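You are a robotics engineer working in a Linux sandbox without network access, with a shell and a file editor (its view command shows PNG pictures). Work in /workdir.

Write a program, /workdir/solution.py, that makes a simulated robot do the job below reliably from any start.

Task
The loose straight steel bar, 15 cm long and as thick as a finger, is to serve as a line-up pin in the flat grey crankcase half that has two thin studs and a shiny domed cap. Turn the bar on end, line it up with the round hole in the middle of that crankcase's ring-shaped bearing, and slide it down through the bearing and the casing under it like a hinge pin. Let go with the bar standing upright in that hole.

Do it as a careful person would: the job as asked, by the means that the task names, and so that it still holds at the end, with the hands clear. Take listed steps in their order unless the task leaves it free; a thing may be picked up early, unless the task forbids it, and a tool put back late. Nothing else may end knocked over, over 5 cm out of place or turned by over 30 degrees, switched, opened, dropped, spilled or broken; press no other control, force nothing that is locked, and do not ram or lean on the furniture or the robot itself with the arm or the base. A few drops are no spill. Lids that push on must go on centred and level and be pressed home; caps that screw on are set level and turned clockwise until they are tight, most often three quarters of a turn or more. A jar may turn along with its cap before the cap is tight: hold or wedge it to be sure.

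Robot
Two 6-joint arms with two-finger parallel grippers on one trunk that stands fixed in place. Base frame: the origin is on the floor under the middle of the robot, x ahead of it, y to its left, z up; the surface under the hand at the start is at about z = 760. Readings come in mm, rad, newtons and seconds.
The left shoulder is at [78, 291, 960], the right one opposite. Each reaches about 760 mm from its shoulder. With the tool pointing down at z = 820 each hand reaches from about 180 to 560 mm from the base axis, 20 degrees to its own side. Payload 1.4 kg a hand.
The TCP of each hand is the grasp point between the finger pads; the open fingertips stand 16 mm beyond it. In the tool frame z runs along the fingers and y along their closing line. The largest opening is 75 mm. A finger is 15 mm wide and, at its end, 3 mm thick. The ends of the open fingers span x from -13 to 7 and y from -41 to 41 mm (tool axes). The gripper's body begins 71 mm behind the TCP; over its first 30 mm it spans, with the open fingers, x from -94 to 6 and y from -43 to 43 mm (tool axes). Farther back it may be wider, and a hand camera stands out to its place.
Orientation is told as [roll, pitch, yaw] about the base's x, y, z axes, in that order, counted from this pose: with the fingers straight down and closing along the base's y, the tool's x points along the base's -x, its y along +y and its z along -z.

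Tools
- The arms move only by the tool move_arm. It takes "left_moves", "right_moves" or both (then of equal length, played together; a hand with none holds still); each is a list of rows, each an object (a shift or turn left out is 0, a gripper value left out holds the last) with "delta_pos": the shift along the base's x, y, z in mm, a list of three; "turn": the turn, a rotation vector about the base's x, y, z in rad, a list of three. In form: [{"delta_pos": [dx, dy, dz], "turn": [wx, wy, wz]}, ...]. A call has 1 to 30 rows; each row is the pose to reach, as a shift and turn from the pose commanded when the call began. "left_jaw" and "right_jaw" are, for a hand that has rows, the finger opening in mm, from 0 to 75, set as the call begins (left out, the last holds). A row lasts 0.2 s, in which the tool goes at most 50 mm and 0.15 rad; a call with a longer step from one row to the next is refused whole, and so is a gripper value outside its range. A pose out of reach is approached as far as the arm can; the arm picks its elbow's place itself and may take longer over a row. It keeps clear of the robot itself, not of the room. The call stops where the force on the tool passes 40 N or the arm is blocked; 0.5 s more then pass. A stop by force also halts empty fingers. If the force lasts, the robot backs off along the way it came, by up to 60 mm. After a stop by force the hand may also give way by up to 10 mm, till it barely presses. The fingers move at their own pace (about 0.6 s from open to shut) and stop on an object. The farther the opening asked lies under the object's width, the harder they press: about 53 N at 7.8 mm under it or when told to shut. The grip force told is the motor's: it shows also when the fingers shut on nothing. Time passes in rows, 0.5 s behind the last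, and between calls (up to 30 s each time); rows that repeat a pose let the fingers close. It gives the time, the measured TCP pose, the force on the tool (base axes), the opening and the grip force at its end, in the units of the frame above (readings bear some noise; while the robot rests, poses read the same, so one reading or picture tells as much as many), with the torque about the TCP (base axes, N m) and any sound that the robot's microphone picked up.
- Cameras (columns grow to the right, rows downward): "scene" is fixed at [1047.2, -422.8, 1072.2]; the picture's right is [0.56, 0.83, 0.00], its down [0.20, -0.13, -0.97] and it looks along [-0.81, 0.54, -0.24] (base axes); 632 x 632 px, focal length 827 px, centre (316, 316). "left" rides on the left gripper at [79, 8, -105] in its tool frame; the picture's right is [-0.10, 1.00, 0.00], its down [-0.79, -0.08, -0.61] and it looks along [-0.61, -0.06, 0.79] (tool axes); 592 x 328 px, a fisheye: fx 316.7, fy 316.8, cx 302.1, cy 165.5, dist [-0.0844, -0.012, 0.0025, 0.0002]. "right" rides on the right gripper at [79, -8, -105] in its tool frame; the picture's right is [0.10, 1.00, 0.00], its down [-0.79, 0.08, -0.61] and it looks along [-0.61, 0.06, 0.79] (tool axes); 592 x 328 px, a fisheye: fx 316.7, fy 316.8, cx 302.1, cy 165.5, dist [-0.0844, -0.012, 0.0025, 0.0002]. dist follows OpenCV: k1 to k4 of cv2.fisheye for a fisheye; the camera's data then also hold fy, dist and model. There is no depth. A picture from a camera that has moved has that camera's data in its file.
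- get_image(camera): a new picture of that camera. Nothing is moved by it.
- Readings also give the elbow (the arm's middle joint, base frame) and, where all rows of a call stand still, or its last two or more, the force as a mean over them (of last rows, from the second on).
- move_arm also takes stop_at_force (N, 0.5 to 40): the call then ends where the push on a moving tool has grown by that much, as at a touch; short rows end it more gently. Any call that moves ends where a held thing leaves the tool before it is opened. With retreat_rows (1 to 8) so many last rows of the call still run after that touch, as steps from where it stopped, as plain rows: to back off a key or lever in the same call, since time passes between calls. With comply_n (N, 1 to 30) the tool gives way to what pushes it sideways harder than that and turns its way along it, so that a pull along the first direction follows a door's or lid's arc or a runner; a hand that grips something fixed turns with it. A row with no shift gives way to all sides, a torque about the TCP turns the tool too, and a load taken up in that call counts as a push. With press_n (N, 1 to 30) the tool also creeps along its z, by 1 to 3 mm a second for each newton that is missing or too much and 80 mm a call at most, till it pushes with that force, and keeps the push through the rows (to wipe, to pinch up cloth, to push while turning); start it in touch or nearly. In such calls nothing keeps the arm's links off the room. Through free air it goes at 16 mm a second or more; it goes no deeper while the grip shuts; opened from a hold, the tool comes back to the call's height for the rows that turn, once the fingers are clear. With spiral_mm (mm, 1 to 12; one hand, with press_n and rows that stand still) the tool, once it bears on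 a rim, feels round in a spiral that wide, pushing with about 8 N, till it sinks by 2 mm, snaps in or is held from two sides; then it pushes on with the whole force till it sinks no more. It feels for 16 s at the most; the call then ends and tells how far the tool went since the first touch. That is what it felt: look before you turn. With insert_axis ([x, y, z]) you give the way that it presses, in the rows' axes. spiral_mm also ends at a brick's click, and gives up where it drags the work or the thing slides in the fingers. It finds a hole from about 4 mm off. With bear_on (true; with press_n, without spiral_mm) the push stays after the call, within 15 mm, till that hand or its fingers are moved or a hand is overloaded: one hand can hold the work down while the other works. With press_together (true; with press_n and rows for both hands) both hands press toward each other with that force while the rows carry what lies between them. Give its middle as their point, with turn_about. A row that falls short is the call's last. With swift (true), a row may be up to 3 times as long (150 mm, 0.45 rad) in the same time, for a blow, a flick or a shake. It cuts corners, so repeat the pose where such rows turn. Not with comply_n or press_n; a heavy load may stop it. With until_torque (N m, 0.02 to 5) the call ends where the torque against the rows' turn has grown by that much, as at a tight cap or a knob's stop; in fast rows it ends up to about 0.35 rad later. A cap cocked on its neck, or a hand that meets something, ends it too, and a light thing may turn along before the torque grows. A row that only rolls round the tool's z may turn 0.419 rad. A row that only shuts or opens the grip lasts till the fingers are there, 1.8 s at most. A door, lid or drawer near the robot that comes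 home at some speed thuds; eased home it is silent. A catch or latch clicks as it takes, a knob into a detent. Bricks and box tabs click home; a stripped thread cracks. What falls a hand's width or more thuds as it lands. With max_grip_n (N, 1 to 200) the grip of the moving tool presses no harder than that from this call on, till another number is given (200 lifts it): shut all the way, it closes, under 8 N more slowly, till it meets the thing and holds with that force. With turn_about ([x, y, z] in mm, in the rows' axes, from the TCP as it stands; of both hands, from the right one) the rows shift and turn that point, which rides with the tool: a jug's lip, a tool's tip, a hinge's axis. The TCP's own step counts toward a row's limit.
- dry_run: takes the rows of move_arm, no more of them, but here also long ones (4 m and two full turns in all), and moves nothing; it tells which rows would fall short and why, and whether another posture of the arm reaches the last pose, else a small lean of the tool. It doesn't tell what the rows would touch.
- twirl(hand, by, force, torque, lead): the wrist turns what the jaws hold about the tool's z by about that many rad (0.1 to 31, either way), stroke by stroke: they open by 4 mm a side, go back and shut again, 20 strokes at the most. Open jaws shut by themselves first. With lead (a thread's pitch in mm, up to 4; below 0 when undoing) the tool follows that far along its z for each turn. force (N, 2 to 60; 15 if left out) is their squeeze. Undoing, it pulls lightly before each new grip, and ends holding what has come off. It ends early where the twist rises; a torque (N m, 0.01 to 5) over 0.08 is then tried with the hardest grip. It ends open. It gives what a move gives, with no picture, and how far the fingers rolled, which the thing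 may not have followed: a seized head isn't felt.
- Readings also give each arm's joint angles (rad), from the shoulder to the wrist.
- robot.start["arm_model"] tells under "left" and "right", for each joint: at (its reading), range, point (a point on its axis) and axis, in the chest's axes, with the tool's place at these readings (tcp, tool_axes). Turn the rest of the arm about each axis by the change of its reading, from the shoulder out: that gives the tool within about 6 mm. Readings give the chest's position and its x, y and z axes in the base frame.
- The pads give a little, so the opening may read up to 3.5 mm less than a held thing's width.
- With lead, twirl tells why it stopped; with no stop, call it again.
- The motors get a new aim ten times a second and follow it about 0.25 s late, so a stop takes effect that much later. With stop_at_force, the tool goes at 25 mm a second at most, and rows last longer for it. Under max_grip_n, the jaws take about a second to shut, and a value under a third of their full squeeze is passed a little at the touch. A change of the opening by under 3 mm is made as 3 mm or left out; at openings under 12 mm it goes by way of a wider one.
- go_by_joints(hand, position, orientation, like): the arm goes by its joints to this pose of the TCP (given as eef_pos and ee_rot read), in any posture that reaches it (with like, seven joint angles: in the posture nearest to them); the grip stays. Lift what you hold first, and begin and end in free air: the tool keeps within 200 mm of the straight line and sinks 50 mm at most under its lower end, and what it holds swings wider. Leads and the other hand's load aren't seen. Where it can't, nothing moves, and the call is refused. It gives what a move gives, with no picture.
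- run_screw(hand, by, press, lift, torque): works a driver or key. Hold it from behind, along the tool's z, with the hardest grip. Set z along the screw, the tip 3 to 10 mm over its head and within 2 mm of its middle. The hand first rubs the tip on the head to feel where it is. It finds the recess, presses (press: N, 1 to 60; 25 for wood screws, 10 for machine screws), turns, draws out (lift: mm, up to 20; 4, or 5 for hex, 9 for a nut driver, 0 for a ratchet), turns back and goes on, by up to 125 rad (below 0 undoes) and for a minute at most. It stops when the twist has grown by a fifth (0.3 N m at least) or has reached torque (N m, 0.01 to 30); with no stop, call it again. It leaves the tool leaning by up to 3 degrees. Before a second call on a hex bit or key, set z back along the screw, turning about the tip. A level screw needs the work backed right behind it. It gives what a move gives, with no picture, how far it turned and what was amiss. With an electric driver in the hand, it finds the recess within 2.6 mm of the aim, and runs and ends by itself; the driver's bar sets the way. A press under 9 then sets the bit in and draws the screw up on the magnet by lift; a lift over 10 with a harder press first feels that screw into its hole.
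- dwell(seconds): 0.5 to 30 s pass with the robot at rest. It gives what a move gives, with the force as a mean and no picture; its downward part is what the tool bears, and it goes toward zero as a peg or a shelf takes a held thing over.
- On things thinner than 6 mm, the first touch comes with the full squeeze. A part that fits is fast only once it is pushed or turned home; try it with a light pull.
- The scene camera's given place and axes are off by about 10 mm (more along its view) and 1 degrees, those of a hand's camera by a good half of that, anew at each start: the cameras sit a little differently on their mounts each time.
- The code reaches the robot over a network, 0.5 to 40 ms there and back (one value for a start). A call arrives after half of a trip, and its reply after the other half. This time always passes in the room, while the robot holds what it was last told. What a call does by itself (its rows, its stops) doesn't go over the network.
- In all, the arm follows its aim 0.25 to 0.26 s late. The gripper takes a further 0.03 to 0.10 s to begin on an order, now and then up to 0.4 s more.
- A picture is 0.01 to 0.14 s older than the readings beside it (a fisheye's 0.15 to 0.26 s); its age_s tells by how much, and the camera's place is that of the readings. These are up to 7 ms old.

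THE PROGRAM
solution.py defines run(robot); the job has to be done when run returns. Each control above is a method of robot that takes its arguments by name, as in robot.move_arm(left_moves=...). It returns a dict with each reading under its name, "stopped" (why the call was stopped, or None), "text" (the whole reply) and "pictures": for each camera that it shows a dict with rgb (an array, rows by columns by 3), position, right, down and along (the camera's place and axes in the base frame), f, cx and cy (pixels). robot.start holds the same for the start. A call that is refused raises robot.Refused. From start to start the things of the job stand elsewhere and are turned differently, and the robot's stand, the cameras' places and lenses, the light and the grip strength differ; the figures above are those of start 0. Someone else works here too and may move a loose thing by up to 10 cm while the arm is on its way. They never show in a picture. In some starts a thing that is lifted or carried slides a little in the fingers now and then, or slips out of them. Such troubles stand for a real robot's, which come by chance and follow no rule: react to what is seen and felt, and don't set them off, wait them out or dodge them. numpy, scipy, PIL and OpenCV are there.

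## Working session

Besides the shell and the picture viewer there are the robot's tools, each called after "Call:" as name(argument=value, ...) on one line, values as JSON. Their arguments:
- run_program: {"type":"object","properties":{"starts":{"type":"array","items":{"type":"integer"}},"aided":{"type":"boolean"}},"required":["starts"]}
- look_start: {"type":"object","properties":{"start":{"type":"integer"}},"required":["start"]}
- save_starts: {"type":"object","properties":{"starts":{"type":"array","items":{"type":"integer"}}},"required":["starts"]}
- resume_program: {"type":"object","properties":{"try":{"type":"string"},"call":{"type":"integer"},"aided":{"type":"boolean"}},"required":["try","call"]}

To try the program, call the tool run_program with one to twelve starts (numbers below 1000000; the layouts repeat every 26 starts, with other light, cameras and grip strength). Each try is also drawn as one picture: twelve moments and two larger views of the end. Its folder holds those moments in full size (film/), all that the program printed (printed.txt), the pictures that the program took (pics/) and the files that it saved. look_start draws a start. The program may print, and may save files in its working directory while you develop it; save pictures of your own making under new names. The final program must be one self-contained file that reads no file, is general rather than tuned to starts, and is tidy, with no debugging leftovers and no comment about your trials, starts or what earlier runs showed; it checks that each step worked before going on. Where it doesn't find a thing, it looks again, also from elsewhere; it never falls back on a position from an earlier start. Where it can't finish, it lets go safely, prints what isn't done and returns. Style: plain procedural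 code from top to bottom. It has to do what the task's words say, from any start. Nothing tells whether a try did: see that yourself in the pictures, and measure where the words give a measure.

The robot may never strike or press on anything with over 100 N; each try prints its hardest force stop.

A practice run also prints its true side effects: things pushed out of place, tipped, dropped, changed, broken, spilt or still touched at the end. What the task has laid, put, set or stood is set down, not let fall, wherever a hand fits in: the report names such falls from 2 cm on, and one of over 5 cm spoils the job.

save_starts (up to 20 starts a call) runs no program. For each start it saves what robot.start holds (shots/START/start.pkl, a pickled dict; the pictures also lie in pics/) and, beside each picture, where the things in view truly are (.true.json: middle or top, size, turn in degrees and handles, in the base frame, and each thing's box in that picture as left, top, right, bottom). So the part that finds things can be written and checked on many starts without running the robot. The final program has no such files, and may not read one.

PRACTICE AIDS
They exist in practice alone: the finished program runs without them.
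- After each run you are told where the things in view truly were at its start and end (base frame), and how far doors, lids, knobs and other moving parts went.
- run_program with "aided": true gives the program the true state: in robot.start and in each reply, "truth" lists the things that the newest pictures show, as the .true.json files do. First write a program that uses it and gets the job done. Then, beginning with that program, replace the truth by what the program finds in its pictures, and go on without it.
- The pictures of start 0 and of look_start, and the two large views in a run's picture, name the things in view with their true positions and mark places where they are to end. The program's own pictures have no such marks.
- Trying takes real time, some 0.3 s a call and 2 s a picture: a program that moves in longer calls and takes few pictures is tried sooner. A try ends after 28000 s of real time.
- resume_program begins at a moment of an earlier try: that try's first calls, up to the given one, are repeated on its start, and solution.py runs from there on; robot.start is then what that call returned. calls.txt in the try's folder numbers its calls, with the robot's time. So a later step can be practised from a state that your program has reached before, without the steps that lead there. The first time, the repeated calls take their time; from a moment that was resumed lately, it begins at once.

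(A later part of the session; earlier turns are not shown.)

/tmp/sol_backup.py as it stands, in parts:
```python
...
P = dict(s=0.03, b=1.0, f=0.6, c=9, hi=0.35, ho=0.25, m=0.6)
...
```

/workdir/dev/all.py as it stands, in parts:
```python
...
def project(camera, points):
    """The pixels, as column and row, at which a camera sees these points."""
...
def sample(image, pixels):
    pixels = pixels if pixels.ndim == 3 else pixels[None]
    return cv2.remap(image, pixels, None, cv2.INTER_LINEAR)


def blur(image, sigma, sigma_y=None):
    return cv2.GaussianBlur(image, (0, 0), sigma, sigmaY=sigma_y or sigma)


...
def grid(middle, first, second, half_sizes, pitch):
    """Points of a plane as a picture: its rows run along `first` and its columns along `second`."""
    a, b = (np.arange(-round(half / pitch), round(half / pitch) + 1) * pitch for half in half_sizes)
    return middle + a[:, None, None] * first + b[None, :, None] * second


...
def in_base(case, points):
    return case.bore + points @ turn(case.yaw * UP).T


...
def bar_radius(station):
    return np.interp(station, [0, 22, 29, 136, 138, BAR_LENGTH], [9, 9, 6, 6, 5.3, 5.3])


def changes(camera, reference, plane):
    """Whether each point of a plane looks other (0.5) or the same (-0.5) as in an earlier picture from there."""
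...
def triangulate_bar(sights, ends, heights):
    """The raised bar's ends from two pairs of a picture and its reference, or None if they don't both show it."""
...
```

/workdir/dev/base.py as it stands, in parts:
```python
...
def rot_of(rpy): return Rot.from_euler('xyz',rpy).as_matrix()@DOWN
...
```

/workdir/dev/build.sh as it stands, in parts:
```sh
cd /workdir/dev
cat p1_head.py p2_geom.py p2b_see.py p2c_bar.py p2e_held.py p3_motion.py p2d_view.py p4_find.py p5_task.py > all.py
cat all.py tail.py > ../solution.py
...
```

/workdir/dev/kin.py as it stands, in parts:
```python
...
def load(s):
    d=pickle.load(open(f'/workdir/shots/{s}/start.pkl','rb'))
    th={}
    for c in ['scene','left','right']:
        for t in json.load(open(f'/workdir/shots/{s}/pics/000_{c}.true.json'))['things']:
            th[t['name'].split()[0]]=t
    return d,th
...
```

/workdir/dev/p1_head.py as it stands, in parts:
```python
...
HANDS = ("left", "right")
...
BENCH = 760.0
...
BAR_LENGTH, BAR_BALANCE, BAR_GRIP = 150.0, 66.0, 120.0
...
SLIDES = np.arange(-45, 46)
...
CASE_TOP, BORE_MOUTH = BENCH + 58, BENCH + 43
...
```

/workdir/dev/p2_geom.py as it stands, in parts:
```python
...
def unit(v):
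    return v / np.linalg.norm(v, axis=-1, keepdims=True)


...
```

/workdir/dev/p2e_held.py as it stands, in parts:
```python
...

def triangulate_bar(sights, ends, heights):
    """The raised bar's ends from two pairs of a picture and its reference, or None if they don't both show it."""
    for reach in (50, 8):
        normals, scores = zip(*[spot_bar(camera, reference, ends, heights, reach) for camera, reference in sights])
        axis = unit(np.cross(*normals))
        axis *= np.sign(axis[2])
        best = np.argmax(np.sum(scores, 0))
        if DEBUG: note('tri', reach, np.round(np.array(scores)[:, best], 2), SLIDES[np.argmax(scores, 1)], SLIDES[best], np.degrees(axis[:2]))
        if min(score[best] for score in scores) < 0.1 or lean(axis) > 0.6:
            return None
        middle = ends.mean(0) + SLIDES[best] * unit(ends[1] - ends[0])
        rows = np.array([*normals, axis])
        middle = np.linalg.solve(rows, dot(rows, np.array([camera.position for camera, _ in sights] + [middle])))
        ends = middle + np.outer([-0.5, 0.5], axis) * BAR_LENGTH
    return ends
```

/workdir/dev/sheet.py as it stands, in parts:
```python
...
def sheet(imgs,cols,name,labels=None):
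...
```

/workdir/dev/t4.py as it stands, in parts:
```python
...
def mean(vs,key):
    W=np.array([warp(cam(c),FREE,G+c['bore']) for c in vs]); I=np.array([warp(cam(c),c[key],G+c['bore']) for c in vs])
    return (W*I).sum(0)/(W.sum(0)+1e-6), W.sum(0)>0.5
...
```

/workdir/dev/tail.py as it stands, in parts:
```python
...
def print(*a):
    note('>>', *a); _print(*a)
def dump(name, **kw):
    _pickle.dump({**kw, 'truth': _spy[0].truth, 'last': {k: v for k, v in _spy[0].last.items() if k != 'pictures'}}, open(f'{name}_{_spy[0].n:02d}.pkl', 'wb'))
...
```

```bash
cd /workdir/dev; cat t24.py; cat sheet.py | head -40; grep -h '^watch' ../runs/01[23]_*/log.txt | awk '{print $2, $3,$4,$5}' | head -0; for r in ../runs/01[23]_*; do echo $r $(grep -h '^watch' $r/log.txt | tail -1 | cut -c1-150); done
```

```text
from lib import *
import lib; L=[]; lib.note=lambda *a:L.append(' '.join(map(str,a)))
err=[]; P.update(d0=0.1,d1=0.5); P.update(eval('dict(%s)'%(sys.argv[3] if len(sys.argv)>3 else '')))
for f in sorted(glob.glob('/workdir/runs/'+(sys.argv[1] if len(sys.argv)>1 else '0[01]*')+'/sights_*.pkl')):
    d=pickle.load(open(f,'rb'))
    if not d['truth']: continue
    ends=d['ends']; case=d['case']; T={t['name'].split()[0]:t for t in d['truth']}
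    if 'stator' not in T or 'extension' not in T: continue
    b=T['extension']; bore=np.array(T['stator']['top'][:2]+[760.])
    mid=in_base(case,np.array(b['centre'])-bore)
    H=d.get('heights') or ((0,ends[0,2]+90) if d['span'][0]==0 else (CASE_TOP,2000))
    L.clear(); t=time.time(); E=triangulate_bar(d['sights'],ends,H)
    if E is None: print(f[14:],'NONE',L); continue
    e=E.mean(0)-mid; err.append(e)
    if np.abs(e).max()>float(sys.argv[2] if len(sys.argv)>2 else 0): print(f[14:],e,'lean',np.degrees(lean(E[1]-E[0])).round(1),'tilt',b['tilt'],L[-1][6:])
err=np.array(err); print(len(err),err.mean(0),err.std(0),np.abs(err).max(0),time.time()-t)
import sys; sys.path.insert(0,'/workdir/dev')
from kin import *
import pickle
def sheet(imgs,cols,name,labels=None):
    h=max(i.shape[0] for i in imgs); w=max(i.shape[1] for i in imgs)
    rows=(len(imgs)+cols-1)//cols
    S=np.zeros((rows*h,cols*w,3),np.uint8)
    for k,i in enumerate(imgs):
        if i.ndim==2: i=np.dstack([i]*3)
        i=np.ascontiguousarray(np.clip(i,0,255).astype(np.uint8))
        if labels: cv2.putText(i,str(labels[k]),(3,14),0,0.45,(255,255,0),1)
        S[k//cols*h:k//cols*h+i.shape[0],k%cols*w:k%cols*w+i.shape[1]]=i
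    cv2.imwrite(name,S[...,::-1])
if __name__=='__main__':
    S=shots(sys.argv[1])
    sheet([c['rgb'] for c in S],3,'/workdir/dev/z.png',[c['file'].split('/')[-1][5:-4]+' '+' '.join(pickle.load(open(c['file'],'rb')).get('chain',[])[2:4]) for c in S])
../runs/012_start0 watch left [132.72 77.72] [49. 49.04] [71.64 74.25] 1.09 [[-33.0, 142.0, 14.0, 97.0], [-11.0, 122.0, -40.0, 90.0]]
../runs/012_start28 watch right [-166.04 -111.04] [38.59 38. ] [116.72 108.16] 1.89 [[-2.0, 162.0, 22.0, 72.0], [0.0, 149.0, 9.0, -35.0]]
../runs/013_start12 watch right [-162.39 -112.39] [41.01 37.74] [ 65.83 129.71] 0.93 [[5.0, 89.0, 29.0, 104.0], [-8.0, 109.0, 77.0, 105.0]]
../runs/013_start14 watch right [-151.74 -96.74] [40. 43.] [54.12 92.49] 1.27 [[48.0, 157.0, -52.0, -100.0], [14.0, 176.0, 8.0, -110.0]]
../runs/013_start15 watch left [128.48 78.48] [52. 43.83] [67.7 81.3] 1.42 [[-35.0, 136.0, 16.0, 110.0], [-15.0, 97.0, -52.0, 99.0]]
../runs/013_start16 watch right [-147.18 -92.18] [46.75 41.88] [ 73.82 115.25] 3.42 [[-2.0, 95.0, 58.0, 90.0], [-5.0, 85.0, 76.0, -105.0]]
../runs/013_start19 watch right [-166.29 -116.29] [41.05 45. ] [ 94.36 101.97] 1.85 [[0.0, 169.0, 19.0, 73.0], [1.0, 148.0, 6.0, -30.0]]
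../runs/013_start20 watch right [-160.63 -110.63] [42. 42.] [102.51 104.35] 2.03 [[5.0, 167.0, 27.0, 83.0], [7.0, 148.0, 6.0, -29.0]]
../runs/013_start21 watch right [-162.53 -112.53] [41. 35.36] [ 66.1 129.66] 0.93 [[4.0, 89.0, 30.0, 104.0], [-8.0, 109.0, 77.0, 106.0]]
../runs/013_start24 watch right [-151.77 -96.77] [40. 43.] [54.2 92.78] 1.27 [[48.0, 157.0, -52.0, -100.0], [14.0, 176.0, 8.0, -110.0]]
../runs/013_start25 watch right [-136.29 -81.29] [43. 30.81] [ 53.3 103.53] 1.16 [[27.0, 89.0, 0.0, -110.0], [2.0, 119.0, 48.0, -84.0]]
../runs/013_start7 watch left [129.78 74.78] [52. 51.61] [82.45 82.07] 1.25 [[-34.0, 136.0, 16.0, 110.0], [-12.0, 117.0, -48.0, 96.0]]
../runs/013_start8 watch right [-162.99 -112.99] [46. 39.] [ 92.98 130.02] 1.11 [[5.0, 157.0, 38.0, 110.0], [-9.0, 109.0, 77.0, 106.0]]
../runs/013_start9 watch right [-164.93 -114.93] [42. 42.] [100.25 103.6 ] 2.02 [[-0.0, 168.0, 27.0, 82.0], [2.0, 148.0, 6.0, -30.0]]
```

```bash
cd /workdir/dev; cat > t34.py <<'E'
from lib import *
import lib; lib.note=lambda *a:None
ims=[]
for f in sys.argv[1:]:
    d=pickle.load(open('/workdir/runs/'+f+'.pkl','rb'))
    E=triangulate_bar(d['sights'],d['ends'],d['heights'])
    for cam,ref in d['sights']:
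        axis,middle=unit(E[1]-E[0]),E.mean(0); side=unit(np.cross(axis,middle-cam.position))
        pl=grid(middle,-axis,side,(100,35),0.5)
        now=sample(cam.shade,project(cam,pl)); ev=changes(cam,ref,grid(middle,-axis,side,(100,35),1.0))
        ev=cv2.resize(np.float32(ev),now.shape[::-1])
        a=np.dstack([np.exp(now)*1.3]*3); b=np.dstack([(ev+.5)*255]*3)
        for im in (a,b):
            im[50:350:6,70-12]=im[50:350:6,70+12]=(255,0,0)
        ims+= [a,b]
sheet(ims,8,'z.png')
E
python3 t34.py 013_start15/sights_14 013_start15/sights_16 013_start15/sights_20 013_start15/sights_22
```

```text
(no output)
```

View /workdir/dev/z.png

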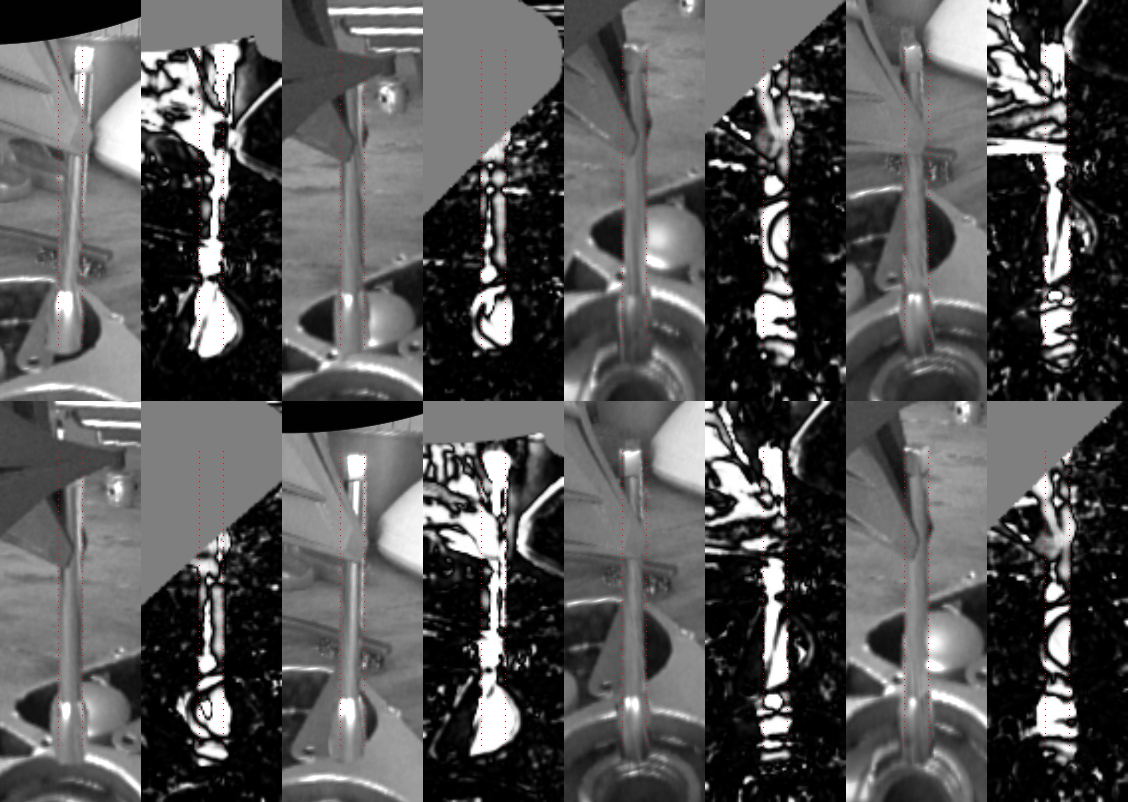

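```bash
cd /workdir/dev; cat > mkheld.py <<'E'
from lib import *
import lib; lib.note=lambda *a:None
out=[]
for f in sorted(glob.glob('/workdir/runs/0*/sights_*.pkl')):
    d=pickle.load(open(f,'rb'))
    if not d['truth']: continue
    ends=d['ends']; case=d['case']; T={t['name'].split()[0]:t for t in d['truth']}
    if 'stator' not in T or 'extension' not in T: continue
    b=T['extension']; bore=np.array(T['stator']['top'][:2]+[760.])
    mid=in_base(case,np.array(b['centre'])-bore)
    H=d.get('heights') or ((0,ends[0,2]+90) if d['span'][0]==0 else (CASE_TOP,2000))
    L=d['last']; hs=[h for h in HANDS if 7<L[h+'_width']<21]
    pose=(np.array(L[hs[0]+'_eef_pos']),kin.rot_of(L[hs[0]+'_ee_rot'])) if hs else None
    out.append(dict(f=f,run=f.split('/')[3],mid=mid,H=H,pose=pose,b=b,ends=ends))
pickle.dump(out,open('held.pkl','wb')); print(len(out))
E
python3 mkheld.py
cat > t35.py <<'E'
from lib import *
import lib; lib.note=lambda *a:None
P.update(eval('dict(%s)'%(sys.argv[1] if len(sys.argv)>1 else '')))
if len(sys.argv)>2: exec(open(sys.argv[2]).read())
D=pickle.load(open('held.pkl','rb')); runs={}; fin=[]; err=[]
for d in D:
    s=pickle.load(open(d['f'],'rb'))
    E=triangulate_bar(s['sights'],d['ends'],d['H'])
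    if E is None: print(d['f'][14:],'NONE'); continue
    a=unit(E[1]-E[0]); err.append(E.mean(0)-d['mid'])
    if d['pose'] is None:
        if abs(d['b']['centre'][2]-835)<1.5 and d['b']['tilt'] in (91,92): fin.append(np.degrees(a[:2]))
    else: runs.setdefault(d['run'],[]).append((d['f'][-6:-4],np.degrees(a@d['pose'][1])))
dev=[]
for r,v in runs.items():
    A=np.array([x[1] for x in v])
    if len(A)>1:
        e=np.linalg.norm(A-A.mean(0),axis=1)*np.sqrt(len(A)/(len(A)-1)); dev+=list(e)
        if e.max()>P.get('show',2): print(r,[x[0] for x in v],e.round(1))
fin=np.array(fin); err=np.array(err); np.set_printoptions(precision=2)
print('held n',len(dev),'rms',np.sqrt(np.mean(np.square(dev))).round(2),'max',np.max(dev).round(1),'| final n',len(fin),'mean',fin.mean(0),'rms',np.sqrt((fin**2).sum(1).mean()).round(2),'max',np.linalg.norm(fin,axis=1).max().round(1),'| mid',err.mean(0),err.std(0),abs(err).max(0))
E
time python3 t35.py
```

```text
91
010_start27 ['10', '12', '14', '16', '18', '20'] [2.3 0.4 0.4 0.4 2.  1.4]
013_start15 ['14', '16', '18', '20', '22'] [5.4 2.7 2.7 1.8 1.8]
held n 71 rms 1.2 max 5.4 | final n 20 mean [0.09 0.1 ] rms 1.27 max 2.4 | mid [-0.31 -1.9   0.05] [1.17 1.76 1.74] [3.71 5.23 7.06]
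real	0m53.460s
user	0m50.153s
sys	0m2.222s
```

```bash
cd /workdir/dev; cat > v1.py <<'E'
_spot=spot_bar
def spot_bar(camera, reference, ends, heights, reach):
    normal,scores=_spot(camera,reference,ends,heights,reach)
    if reach>10: return normal,scores
    axis=unit(ends[1]-ends[0]); 
    # bring into the plane
    axis=unit(axis-normal*(axis@normal)); 
    k=scores.argmax(); st=np.arange(0,150.1,.5)
    head=ends[0]+SLIDES[k]*axis; head=head-normal*((head-camera.position)@normal)
    z=head[2]+st*axis[2]
    ok=(z>heights[0])&(z<heights[1])
    piv=head+st[ok].mean()*axis
    res=[]
    for a in np.radians(np.arange(-5,5.01,.25)):
        ax=axis*np.cos(a)+normal*np.sin(a); sd=normal*np.cos(a)-axis*np.sin(a)
        pl=piv+(st-st[ok].mean())[:,None,None]*ax+np.arange(-14,14.1,.5)[None,:,None]*sd
        px=project(camera,pl); sh=sample(camera.shade,px); fr=sample(camera.free,px)
        sl=np.tanh(np.gradient(blur(sh,1),.5,axis=1)/P.get('g',.06))*fr
        w=(ok|((st>P.get('top',200))&(z>heights[1])))[:,None]
        sl=sl*w
        e=0
        for s0,s1,hw in P.get('secs',[(0,22,10),(30,137,8)]):
            m=(st>=s0)&(st<s1); cols=slice(28-2*hw,29+2*hw)
            n=(fr*w)[m][:,cols].sum(0)
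            e+=np.sum(sl[m][:,cols].sum(0)**2/(n+4))
        res.append((e,ax))
    ax=max(res,key=lambda r:r[0])[1]
    n2=unit(np.cross(ax,piv-camera.position)); n2*=np.sign(n2@normal)
    return n2,scores
E
(python3 t35.py "g=.06" v1.py > o1.txt &  python3 t35.py "g=.06,top=125" v1.py > o2.txt; wait); cat o1.txt o2.txt
(python3 t35.py "g=.03,top=125" v1.py > o1.txt &  python3 t35.py "g=.015,top=125" v1.py > o2.txt; wait); cat o1.txt o2.txt
```

```text
010_start27 ['10', '12', '14', '16', '18', '20'] [2.3 0.4 0.4 0.4 2.  1.4]
013_start15 ['14', '16', '18', '20', '22'] [5.4 2.7 2.7 1.8 1.8]
held n 71 rms 1.2 max 5.4 | final n 20 mean [0.09 0.1 ] rms 1.27 max 2.4 | mid [-0.31 -1.9   0.05] [1.17 1.76 1.74] [3.71 5.23 7.06]
010_start27 ['10', '12', '14', '16', '18', '20'] [2.3 0.4 0.4 0.4 2.  1.4]
013_start15 ['14', '16', '18', '20', '22'] [5.4 2.7 2.7 1.8 1.8]
held n 71 rms 1.2 max 5.4 | final n 20 mean [0.09 0.1 ] rms 1.27 max 2.4 | mid [-0.31 -1.9   0.05] [1.17 1.76 1.74] [3.71 5.23 7.06]
010_start27 ['10', '12', '14', '16', '18', '20'] [2.3 0.4 0.4 0.4 2.  1.4]
013_start15 ['14', '16', '18', '20', '22'] [5.4 2.7 2.7 1.8 1.8]
held n 71 rms 1.2 max 5.4 | final n 20 mean [0.09 0.1 ] rms 1.27 max 2.4 | mid [-0.31 -1.9   0.05] [1.17 1.76 1.74] [3.71 5.23 7.06]
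010_start27 ['10', '12', '14', '16', '18', '20'] [2.3 0.4 0.4 0.4 2.  1.4]
013_start15 ['14', '16', '18', '20', '22'] [5.4 2.7 2.7 1.8 1.8]
held n 71 rms 1.2 max 5.4 | final n 20 mean [0.09 0.1 ] rms 1.27 max 2.4 | mid [-0.31 -1.9   0.05] [1.17 1.76 1.74] [3.71 5.23 7.06]
```

```bash
cd /workdir/dev; sed -i 's/exec(open(sys.argv\[2\]).read())/exec(open(sys.argv[2]).read(),vars(lib)); triangulate_bar=lib.triangulate_bar/' t35.py
(python3 t35.py "g=.06" v1.py > o1.txt &  python3 t35.py "g=.06,top=125" v1.py > o2.txt; wait); cat o1.txt o2.txt
(python3 t35.py "g=.03,top=125" v1.py > o1.txt &  python3 t35.py "g=.015,top=125" v1.py > o2.txt; wait); cat o1.txt o2.txt
```

```text
009_start0 ['13', '15'] [4.8 4.8]
010_start41 ['13', '15', '17', '19'] [2.2 1.9 0.5 0.8]
010_start48 ['13', '15', '17', '19'] [1.9 1.7 1.9 5.5]
012_start0 ['12', '14'] [3.5 3.5]
013_start14 ['09', '11'] [3.5 3.5]
013_start15 ['14', '16', '18', '20', '22'] [0.9 3.4 4.5 3.7 1.9]
013_start16 ['13', '15'] [3.3 3.3]
013_start7 ['12', '14'] [4.5 4.5]
held n 71 rms 2.1 max 5.5 | final n 20 mean [-0.87 -0.47] rms 3.2 max 5.5 | mid [-0.14 -2.12  0.02] [1.38 1.92 1.76] [4.09 5.67 7.23]
009_start0 ['13', '15'] [2.8 2.8]
010_start27 ['10', '12', '14', '16', '18', '20'] [1.2 1.2 1.6 1.6 2.4 3. ]
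010_start33 ['13', '15'] [3. 3.]
010_start41 ['13', '15', '17', '19'] [2.9 2.  1.2 1.7]
010_start48 ['13', '15', '17', '19'] [1.5 1.5 1.5 4.4]
012_start0 ['12', '14'] [2.3 2.3]
012_start28 ['19', '21'] [2.1 2.1]
013_start14 ['09', '11'] [3. 3.]
013_start15 ['14', '16', '18', '20', '22'] [1.3 1.2 0.2 0.9 2.6]
013_start16 ['13', '15'] [2.4 2.4]
013_start19 ['08', '10'] [2.1 2.1]
013_start7 ['12', '14'] [3.3 3.3]
013_start8 ['08', '10'] [2.8 2.8]
held n 71 rms 1.81 max 4.4 | final n 20 mean [-0.87 -0.47] rms 3.2 max 5.5 | mid [-0.25 -1.98  0.02] [1.38 2.04 1.77] [2.98 5.88 7.23]
009_start0 ['13', '15'] [2.7 2.7]
010_start27 ['10', '12', '14', '16', '18', '20'] [1.4 1.1 1.5 1.5 2.4 3.1]
010_start33 ['13', '15'] [3.4 3.4]
010_start41 ['13', '15', '17', '19'] [2.8 2.  1.4 1.5]
010_start48 ['13', '15', '17', '19'] [1.5 1.5 1.6 4.5]
012_start0 ['12', '14'] [2. 2.]
012_start28 ['19', '21'] [3.4 3.4]
013_start14 ['09', '11'] [3.7 3.7]
013_start16 ['13', '15'] [3. 3.]
013_start19 ['08', '10'] [2.1 2.1]
013_start7 ['12', '14'] [2.4 2.4]
held n 71 rms 1.86 max 4.5 | final n 20 mean [-0.44 -0.9 ] rms 3.58 max 7.9 | mid [-0.32 -1.92  0.04] [1.42 2.02 1.77] [3.22 5.11 7.22]
009_start0 ['13', '15'] [3. 3.]
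010_start27 ['10', '12', '14', '16', '18', '20'] [1.4 1.1 1.2 1.8 2.4 3.1]
010_start33 ['13', '15'] [3.4 3.4]
010_start40 ['10', '12'] [2.1 2.1]
010_start48 ['13', '15', '17', '19'] [1.5 1.5 1.6 4.5]
012_start28 ['19', '21'] [3.4 3.4]
013_start12 ['08', '10'] [2.6 2.6]
013_start14 ['09', '11'] [3.4 3.4]
013_start16 ['13', '15'] [3.1 3.1]
013_start19 ['08', '10'] [2.1 2.1]
013_start7 ['12', '14'] [2.4 2.4]
held n 71 rms 1.9 max 4.5 | final n 20 mean [ 0.03 -0.95] rms 3.75 max 7.9 | mid [-0.36 -1.92  0.04] [1.44 2.08 1.78] [3.22 5.01 7.21]
```

```bash
cd /workdir/dev; cat > v2.py <<'E'
def changes(camera, reference, plane):
    pixels = project(camera, plane)
    now, free, rays = sample(camera.shade, pixels), sample(camera.free, pixels), plane - camera.position
    odds = []
    for height in (BENCH, CASE_TOP):
        behind = camera.position + rays * (height - camera.position[2]) / np.minimum(rays[..., 2:], -1)
        pixels = project(reference, behind)
        before, free = sample(reference.shade, pixels), free * sample(reference.free, pixels)
        change = blur(now - before, P.get('bx',0.7), P.get('by',0.7))
        change -= blur((cv2.medianBlur(np.clip(128 + 100 * change, 0, 255).astype(np.uint8), 45) - 128.0) / 100, 3)
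        edges = ndimage.maximum_filter(np.hypot(*np.gradient(blur(before, 0.8,P.get('ey',.8)))), 3)
        shadow = (change < 0) * np.clip(np.median(now) + 0.2 - now, 0, 1)
        odds.append(abs(change) / (P.get('t',0.04) + P.get('e',0.7) * edges + P.get('s',0.4) * shadow))
    ev=(np.tanh(np.min(odds, 0) ** 2 / 2) - 0.5) * free
    c=P.get('close',0)
    if c: ev=cv2.morphologyEx(np.float32(ev),cv2.MORPH_CLOSE,np.ones((c,P.get('cw',1))))
    return ev
E
r(){ (python3 t35.py "$1" $3 > o1.txt &  python3 t35.py "$2" $3 > o2.txt; wait); echo "== $1"; cat o1.txt; echo "== $2"; cat o2.txt; }
r "by=2.5,ey=2.5,t=.025" "by=1.5,ey=1.5,t=.025,s=.2" v2.py
r "close=9" "close=9,cw=5" v2.py
r "t=.025,s=.2" "t=.03,e=.4,s=.2" v2.py
```

```text
== by=2.5,ey=2.5,t=.025
010_start27 ['10', '12', '14', '16', '18', '20'] [1.6 0.9 0.9 0.5 2.1 0.9]
013_start15 ['14', '16', '18', '20', '22'] [6.4 3.6 2.5 2.  2.3]
held n 71 rms 1.29 max 6.4 | final n 20 mean [0.17 0.14] rms 1.31 max 3.2 | mid [-0.27 -1.76 -0.27] [1.2  1.69 3.41] [ 3.52  5.12 17.03]
== by=1.5,ey=1.5,t=.025,s=.2
010_start27 ['10', '12', '14', '16', '18', '20'] [2.3 0.4 0.4 0.4 2.  1.4]
013_start15 ['14', '16', '18', '20', '22'] [5.6 2.  3.3 2.8 3.1]
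held n 71 rms 1.21 max 5.6 | final n 20 mean [0.2  0.11] rms 1.15 max 2.5 | mid [-0.3  -1.88 -0.31] [1.15 1.78 2.42] [3.62 5.12 9.  ]
== close=9
013_start15 ['14', '16', '18', '20', '22'] [5.7 2.8 2.9 3.6 3.6]
held n 71 rms 1.33 max 5.7 | final n 20 mean [0.08 0.08] rms 1.24 max 3.2 | mid [-0.29 -1.93 -0.09] [1.16 1.78 1.95] [3.03 5.09 8.  ]
== close=9,cw=5
010_start27 ['10', '12', '14', '16', '18', '20'] [1.3 1.3 0.9 0.9 3.1 1.1]
013_start15 ['14', '16', '18', '20', '22'] [6.1 1.8 3.7 1.1 1.8]
held n 71 rms 1.25 max 6.1 | final n 20 mean [ 0.05 -0.02] rms 1.14 max 2.0 | mid [-0.26 -1.92 -0.16] [1.16 1.78 2.01] [3.03 5.12 8.  ]
== t=.025,s=.2
010_start27 ['10', '12', '14', '16', '18', '20'] [2.3 0.4 0.4 0.4 2.  1.4]
013_start15 ['14', '16', '18', '20', '22'] [5.3 1.5 2.8 0.9 1.9]
013_start19 ['08', '10'] [2.1 2.1]
held n 71 rms 1.11 max 5.3 | final n 20 mean [0.1  0.08] rms 1.26 max 2.5 | mid [-0.28 -1.88 -0.12] [1.18 1.77 2.14] [3.62 5.12 9.  ]
== t=.03,e=.4,s=.2
013_start15 ['14', '16', '18', '20', '22'] [6.4 1.7 3.  2.  3.7]
held n 71 rms 1.23 max 6.4 | final n 20 mean [0.07 0.15] rms 1.39 max 3.2 | mid [-0.26 -1.85 -0.17] [1.17 1.74 2.92] [ 3.44  4.98 17.07]
```

```bash
cd /workdir/dev; cat > v3.py <<'E'
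def spot_bar(camera, reference, ends, heights, reach):
    axis, middle = unit(ends[1] - ends[0]), ends.mean(0)
    side = unit(np.cross(axis, middle - camera.position))
    plane = grid(middle, axis, side, (95 + SLIDES[-1], 50 + reach), 1.0)
    counts = (heights[0] < plane[..., 2]) & (plane[..., 2] < heights[1])
    c2=counts|(P.get('top',0)*(plane[...,2]>heights[1]+P.get('gap',45))>0)
    evidence = np.float32(changes(camera, reference, plane) * (c2 if P.get('ctop') else counts))
    px=project(camera,plane); now=sample(camera.shade,px); fr=sample(camera.free,px)
    gy,gx=np.gradient(blur(now,.6,P.get('by',2)))
    edge=np.float32(np.tanh(np.maximum(abs(gx)-P.get('k',1)*abs(gy),0)/P.get('g',.03))*fr*(c2 if not P.get('all') else plane[...,2]>heights[0]))
    stretch = max(abs(np.tan(np.arcsin(unit(middle - camera.position) @ axis))), 0.2)
    station, across = np.meshgrid(BAR_LENGTH / 2 + np.arange(-95, 96), np.arange(-50, 51), indexing="ij")
    outside = np.min([np.hypot(across, (station - k) / stretch) - bar_radius(k) for k in range(151)], 0)
    pattern = np.float32(np.clip(0.5 - outside, 0, 1) - 0.4 * np.clip(np.minimum(outside, 9 - outside), 0, 1)) / 1200
    pe=np.float32(np.exp(-outside**2/2)+P.get('ins',0)*(outside<-1)-P.get('o',.6)*np.clip(np.minimum(outside-1.5,6-outside),0,1))/1200*P.get('w',1)
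    angles = np.arange(-reach / 2, reach / 2 + 0.1, 0.5)
    rot=lambda p,angle: cv2.warpAffine(p, cv2.getRotationMatrix2D((50, 95), angle, 1), p.shape[::-1])
    scores = np.array([cv2.matchTemplate(evidence, rot(pattern,a), cv2.TM_CCORR)+cv2.matchTemplate(edge, rot(pe,a), cv2.TM_CCORR) for a in angles])
    k, row, column = np.unravel_index(scores.argmax(), scores.shape)
    middle = middle + SLIDES[row] * axis + (column - reach) * side
    normal = np.cross(axis + side * np.tan(np.radians(angles[k])), middle - camera.position)
    return unit(normal), scores.max((0, 2))
E
r(){ (python3 t35.py "$1" $3 > o1.txt &  python3 t35.py "$2" $3 > o2.txt; wait); echo "== $1"; cat o1.txt; echo "== $2"; cat o2.txt; }
r "w=1" "w=1,all=1" v3.py
r "w=2,all=1" "w=1,all=1,top=1,ctop=1" v3.py
r "w=1,all=1,ins=.3" "w=.5,all=1,ins=.3,g=.02" v3.py
```

```text
== w=1
009_start0 ['13', '15'] [2.2 2.2]
009_start5 ['13', '15'] [3.1 3.1]
010_start27 ['10', '12', '14', '16', '18', '20'] [2.  2.  2.  2.1 4.1 4.1]
010_start33 ['13', '15'] [2.7 2.7]
010_start40 ['10', '12'] [5.4 5.4]
010_start41 ['13', '15', '17', '19'] [0.8 2.2 1.6 1.8]
010_start48 ['13', '15', '17', '19'] [1.  0.8 0.8 2.6]
013_start12 ['08', '10'] [3. 3.]
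013_start14 ['09', '11'] [5.7 5.7]
013_start15 ['14', '16', '18', '20', '22'] [1.3 3.3 3.2 1.7 0.8]
013_start19 ['08', '10'] [2.3 2.3]
013_start20 ['09', '11'] [2.4 2.4]
013_start21 ['11', '13'] [4. 4.]
013_start24 ['14', '16'] [2.1 2.1]
013_start25 ['13', '15'] [3.3 3.3]
013_start7 ['12', '14'] [2.6 2.6]
013_start8 ['08', '10'] [2.6 2.6]
013_start9 ['12', '14'] [2.2 2.2]
held n 71 rms 2.41 max 5.7 | final n 20 mean [ -1.92 -14.83] rms 27.22 max 28.0 | mid [  -3.26  -19.43 -106.33] [16.71 19.4   7.38] [ 39.33  48.81 127.87]
== w=1,all=1
009_start0 ['13', '15'] [2.2 2.2]
009_start5 ['13', '15'] [3.1 3.1]
010_start27 ['10', '12', '14', '16', '18', '20'] [2.  2.  2.  2.1 4.1 4.1]
010_start33 ['13', '15'] [2.7 2.7]
010_start40 ['10', '12'] [5.4 5.4]
010_start41 ['13', '15', '17', '19'] [0.8 2.2 1.6 1.8]
010_start48 ['13', '15', '17', '19'] [1.  0.8 0.8 2.6]
013_start12 ['08', '10'] [3. 3.]
013_start14 ['09', '11'] [5.7 5.7]
013_start15 ['14', '16', '18', '20', '22'] [1.3 3.3 3.2 1.7 0.8]
013_start19 ['08', '10'] [2.3 2.3]
013_start20 ['09', '11'] [2.4 2.4]
013_start21 ['11', '13'] [4. 4.]
013_start24 ['14', '16'] [2.1 2.1]
013_start25 ['13', '15'] [3.3 3.3]
013_start7 ['12', '14'] [2.6 2.6]
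013_start8 ['08', '10'] [2.6 2.6]
013_start9 ['12', '14'] [2.2 2.2]
held n 71 rms 2.41 max 5.7 | final n 20 mean [ -1.92 -14.83] rms 27.22 max 28.0 | mid [  -3.26  -19.43 -106.33] [16.71 19.4   7.38] [ 39.33  48.81 127.87]
== w=2,all=1
009_start0 ['13', '15'] [2.2 2.2]
009_start5 ['13', '15'] [3.1 3.1]
010_start27 ['10', '12', '14', '16', '18', '20'] [2.  2.  2.  2.1 4.1 4.1]
010_start33 ['13', '15'] [2.7 2.7]
010_start40 ['10', '12'] [5.4 5.4]
010_start41 ['13', '15', '17', '19'] [0.8 2.2 1.6 1.8]
010_start48 ['13', '15', '17', '19'] [1.  0.8 0.8 2.6]
013_start12 ['08', '10'] [3. 3.]
013_start14 ['09', '11'] [5.7 5.7]
013_start15 ['14', '16', '18', '20', '22'] [1.3 3.3 3.2 1.7 0.8]
013_start19 ['08', '10'] [2.3 2.3]
013_start20 ['09', '11'] [2.4 2.4]
013_start21 ['11', '13'] [4. 4.]
013_start24 ['14', '16'] [2.1 2.1]
013_start25 ['13', '15'] [3.3 3.3]
013_start7 ['12', '14'] [2.6 2.6]
013_start8 ['08', '10'] [2.6 2.6]
013_start9 ['12', '14'] [2.2 2.2]
held n 71 rms 2.41 max 5.7 | final n 20 mean [ -1.92 -14.83] rms 27.22 max 28.0 | mid [  -3.26  -19.43 -106.33] [16.71 19.4   7.38] [ 39.33  48.81 127.87]
== w=1,all=1,top=1,ctop=1
009_start0 ['13', '15'] [2.2 2.2]
009_start5 ['13', '15'] [3.1 3.1]
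010_start27 ['10', '12', '14', '16', '18', '20'] [2.  2.  2.  2.1 4.1 4.1]
010_start33 ['13', '15'] [2.7 2.7]
010_start40 ['10', '12'] [5.4 5.4]
010_start41 ['13', '15', '17', '19'] [0.8 2.2 1.6 1.8]
010_start48 ['13', '15', '17', '19'] [1.  0.8 0.8 2.6]
013_start12 ['08', '10'] [3. 3.]
013_start14 ['09', '11'] [5.7 5.7]
013_start15 ['14', '16', '18', '20', '22'] [1.3 3.3 3.2 1.7 0.8]
013_start19 ['08', '10'] [2.3 2.3]
013_start20 ['09', '11'] [2.4 2.4]
013_start21 ['11', '13'] [4. 4.]
013_start24 ['14', '16'] [2.1 2.1]
013_start25 ['13', '15'] [3.3 3.3]
013_start7 ['12', '14'] [2.6 2.6]
013_start8 ['08', '10'] [2.6 2.6]
013_start9 ['12', '14'] [2.2 2.2]
held n 71 rms 2.41 max 5.7 | final n 20 mean [ -1.92 -14.83] rms 27.22 max 28.0 | mid [  -3.26  -19.43 -106.33] [16.71 19.4   7.38] [ 39.33  48.81 127.87]
== w=1,all=1,ins=.3
009_start0 ['13', '15'] [2.2 2.2]
009_start5 ['13', '15'] [3.1 3.1]
010_start27 ['10', '12', '14', '16', '18', '20'] [2.  2.  2.  2.1 4.1 4.1]
010_start33 ['13', '15'] [2.7 2.7]
010_start40 ['10', '12'] [5.4 5.4]
010_start41 ['13', '15', '17', '19'] [0.8 2.2 1.6 1.8]
010_start48 ['13', '15', '17', '19'] [1.  0.8 0.8 2.6]
013_start12 ['08', '10'] [3. 3.]
013_start14 ['09', '11'] [5.7 5.7]
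013_start15 ['14', '16', '18', '20', '22'] [1.3 3.3 3.2 1.7 0.8]
013_start19 ['08', '10'] [2.3 2.3]
013_start20 ['09', '11'] [2.4 2.4]
013_start21 ['11', '13'] [4. 4.]
013_start24 ['14', '16'] [2.1 2.1]
013_start25 ['13', '15'] [3.3 3.3]
013_start7 ['12', '14'] [2.6 2.6]
013_start8 ['08', '10'] [2.6 2.6]
013_start9 ['12', '14'] [2.2 2.2]
held n 71 rms 2.41 max 5.7 | final n 20 mean [ -1.92 -14.83] rms 27.22 max 28.0 | mid [  -3.26  -19.43 -106.33] [16.71 19.4   7.38] [ 39.33  48.81 127.87]
== w=.5,all=1,ins=.3,g=.02
010_start27 ['10', '12', '14', '16', '18', '20'] [1.4 1.4 1.5 0.9 2.6 2.2]
010_start41 ['13', '15', '17', '19'] [1.3 2.1 0.6 1.4]
010_start42 ['19', '21', '23', '25', '27', '29'] [0.4 2.  0.4 0.4 0.4 0.4]
013_start15 ['14', '16', '18', '20', '22'] [4.2 0.7 1.9 1.1 3.1]
013_start19 ['08', '10'] [2.5 2.5]
held n 71 rms 1.18 max 4.2 | final n 20 mean [-0.1  -0.06] rms 1.44 max 3.2 | mid [-0.28 -1.89 -0.2 ] [1.23 1.87 1.85] [3.03 4.97 5.97]<string>:10: RuntimeWarning: divide by zero encountered in divide
<string>:10: RuntimeWarning: invalid value encountered in divide
<string>:10: RuntimeWarning: divide by zero encountered in divide
<string>:10: RuntimeWarning: invalid value encountered in divide
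<string>:10: RuntimeWarning: divide by zero encountered in divide
<string>:10: RuntimeWarning: invalid value encountered in divide
<string>:10: RuntimeWarning: divide by zero encountered in divide
<string>:10: RuntimeWarning: invalid value encountered in divide
<string>:10: RuntimeWarning: divide by zero encountered in divide
<string>:10: RuntimeWarning: invalid value encountered in divide
```

```bash
cd /workdir/dev; cat params.txt; sed -i 's/^P.update(eval/P.clear(); P["show"]=2.5; P.update(eval/' t35.py
r(){ (python3 t35.py "$1" $3 > o1.txt &  python3 t35.py "$2" $3 > o2.txt; wait); echo "== $1"; tail -4 o1.txt; echo "== $2"; tail -4 o2.txt; }
r "w=1" "w=1,all=1" v3.py
r "w=2,all=1" "w=1,all=1,top=1,ctop=1" v3.py
r "w=1,all=1,ins=.3" "w=.5,all=1,ins=.3,g=.02" v3.py
```

```text
dict(c=7,k=30,g=0.0,o=11,s=0.25,w=13,n=3,f=1.0,hi=0.1,m=0.5,b=0.8,bl=1.0,t=0.06,pen=0.06,rw=8,la=0.5,by=1.0,co=0,hp=0,hs=6,sp=10,pw=2,sec=((0,22,20),(22,29,18),(29,137,15),(137,150,14)))== w=1
held n 71 rms 0.89 max 2.3 | final n 20 mean [-0.04 -0.29] rms 1.23 max 3.2 | mid [-0.27 -1.68 -0.02] [1.11 1.8  2.36] [3.03 4.97 8.98]
== w=1,all=1
held n 71 rms 0.73 max 1.9 | final n 20 mean [-0.04 -0.29] rms 1.23 max 3.2 | mid [-0.34 -1.84  0.05] [1.22 1.8  2.35] [3.33 5.07 8.98]
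== w=2,all=1
held n 71 rms 0.79 max 2.1 | final n 20 mean [-0.04 -0.21] rms 1.6 max 5.7 | mid [-0.36 -1.88  0.38] [1.21 1.77 3.58] [ 3.03  5.16 17.97]
== w=1,all=1,top=1,ctop=1
010_start29 ['10', '12', '14', '16', '18', '20'] [6.7 8.7 8.3 8.3 7.2 7.2]
held n 71 rms 2.37 max 8.7 | final n 20 mean [-0.04 -0.29] rms 1.23 max 3.2 | mid [-0.32 -1.87  0.56] [1.23 1.87 2.65] [3.39 5.74 8.99]
== w=1,all=1,ins=.3
held n 71 rms 0.88 max 2.3 | final n 20 mean [-0.08 -0.26] rms 1.26 max 3.2 | mid [-0.27 -1.87  0.48] [1.24 1.78 3.43] [ 3.03  5.02 17.  ]
== w=.5,all=1,ins=.3,g=.02
held n 71 rms 0.73 max 2.3 | final n 20 mean [-0.01 -0.12] rms 1.16 max 3.2 | mid [-0.28 -1.87  0.14] [1.22 1.77 2.24] [3.03 5.02 9.08]
```

```bash
cd /workdir/dev; python3 - <<'E'
s=open('p2e_held.py').read()
old=s[s.index('def spot_bar'):s.index('def triangulate_bar')]
new='''def upright_edges(camera, plane):
    """How strongly, from 0 to 1, each point of a plane lies on an edge that runs down its picture."""
    pixels = project(camera, plane)
    along, across = np.abs(np.gradient(blur(sample(camera.shade, pixels), 0.6, 2)))
    return np.tanh(np.maximum(across - along, 0) / 0.03) * sample(camera.free, pixels)


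def match_turned(image, pattern, angles):
    """The scores of a pattern, turned by each angle in degrees, at each place in a picture."""
    centre = (np.array(pattern.shape[::-1]) - 1) / 2
    turned = [cv2.warpAffine(pattern, cv2.getRotationMatrix2D(centre, angle, 1), pattern.shape[::-1]) for angle in angles]
    return np.array([cv2.matchTemplate(np.float32(image), np.float32(each), cv2.TM_CCORR) for each in turned])


def spot_bar(camera, reference, ends, heights, reach):
    """Find the raised bar near where it is expected, by its outline and by what has changed between two heights.

    Gives the normal of the plane through camera and bar, and a score for each of the SLIDES along the bar.
    """
    axis, middle = unit(ends[1] - ends[0]), ends.mean(0)
    side = unit(np.cross(axis, middle - camera.position))
    plane = grid(middle, axis, side, (95 + SLIDES[-1], 50 + reach), 1.0)
    stretch = max(abs(np.tan(np.arcsin(unit(middle - camera.position) @ axis))), 0.2)
    station, across = np.meshgrid(BAR_LENGTH / 2 + np.arange(-95, 96), np.arange(-50, 51), indexing="ij")
    outside = np.min([np.hypot(across, (station - k) / stretch) - bar_radius(k) for k in range(151)], 0)
    body = np.clip(0.5 - outside, 0, 1) - 0.4 * np.clip(np.minimum(outside, 9 - outside), 0, 1)
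    outline = np.exp(-outside**2 / 2) - 0.6 * np.clip(np.minimum(outside - 1.5, 6 - outside), 0, 1)
    angles = np.arange(-reach / 2, reach / 2 + 0.1, 0.5)
    above, below = plane[..., 2] > heights[0], plane[..., 2] < heights[1]
    by_change = match_turned(changes(camera, reference, plane) * above * below, body / 1200, angles)
    scores = by_change + match_turned(upright_edges(camera, plane) * above, outline / 1200 * P.get('w',.8), angles)
    k, row, column = np.unravel_index(scores.argmax(), scores.shape)
    middle = middle + SLIDES[row] * axis + (column - reach) * side
    normal = np.cross(axis + side * np.tan(np.radians(angles[k])), middle - camera.position)
    return unit(normal), by_change.max((0, 2))


'''
open('p2e_held.py','w').write(s.replace(old,new))
E
r(){ (python3 t35.py "$1" $3 > o1.txt &  python3 t35.py "$2" $3 > o2.txt; wait); echo "== $1"; tail -4 o1.txt; echo "== $2"; tail -4 o2.txt; }
r "w=1" "w=.7"; r "w=.5" "w=1.4"
```

```text
== w=1
held n 71 rms 0.73 max 1.9 | final n 20 mean [-0.04 -0.29] rms 1.23 max 3.2 | mid [-0.34 -1.86 -0.24] [1.22 1.78 1.66] [3.33 5.07 6.98]
== w=.7
held n 71 rms 0.6 max 1.6 | final n 20 mean [-0.09 -0.27] rms 1.2 max 3.2 | mid [-0.34 -1.83 -0.2 ] [1.21 1.78 1.65] [3.41 5.07 6.98]
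== w=.5
held n 71 rms 0.59 max 1.6 | final n 20 mean [-0.14 -0.23] rms 1.21 max 3.2 | mid [-0.3  -1.84 -0.17] [1.22 1.79 1.64] [3.41 5.07 6.98]
== w=1.4
held n 71 rms 0.78 max 1.7 | final n 20 mean [-0.06 -0.23] rms 1.52 max 5.1 | mid [-0.37 -1.9  -0.31] [1.23 1.75 1.67] [3.33 5.07 6.97]
```

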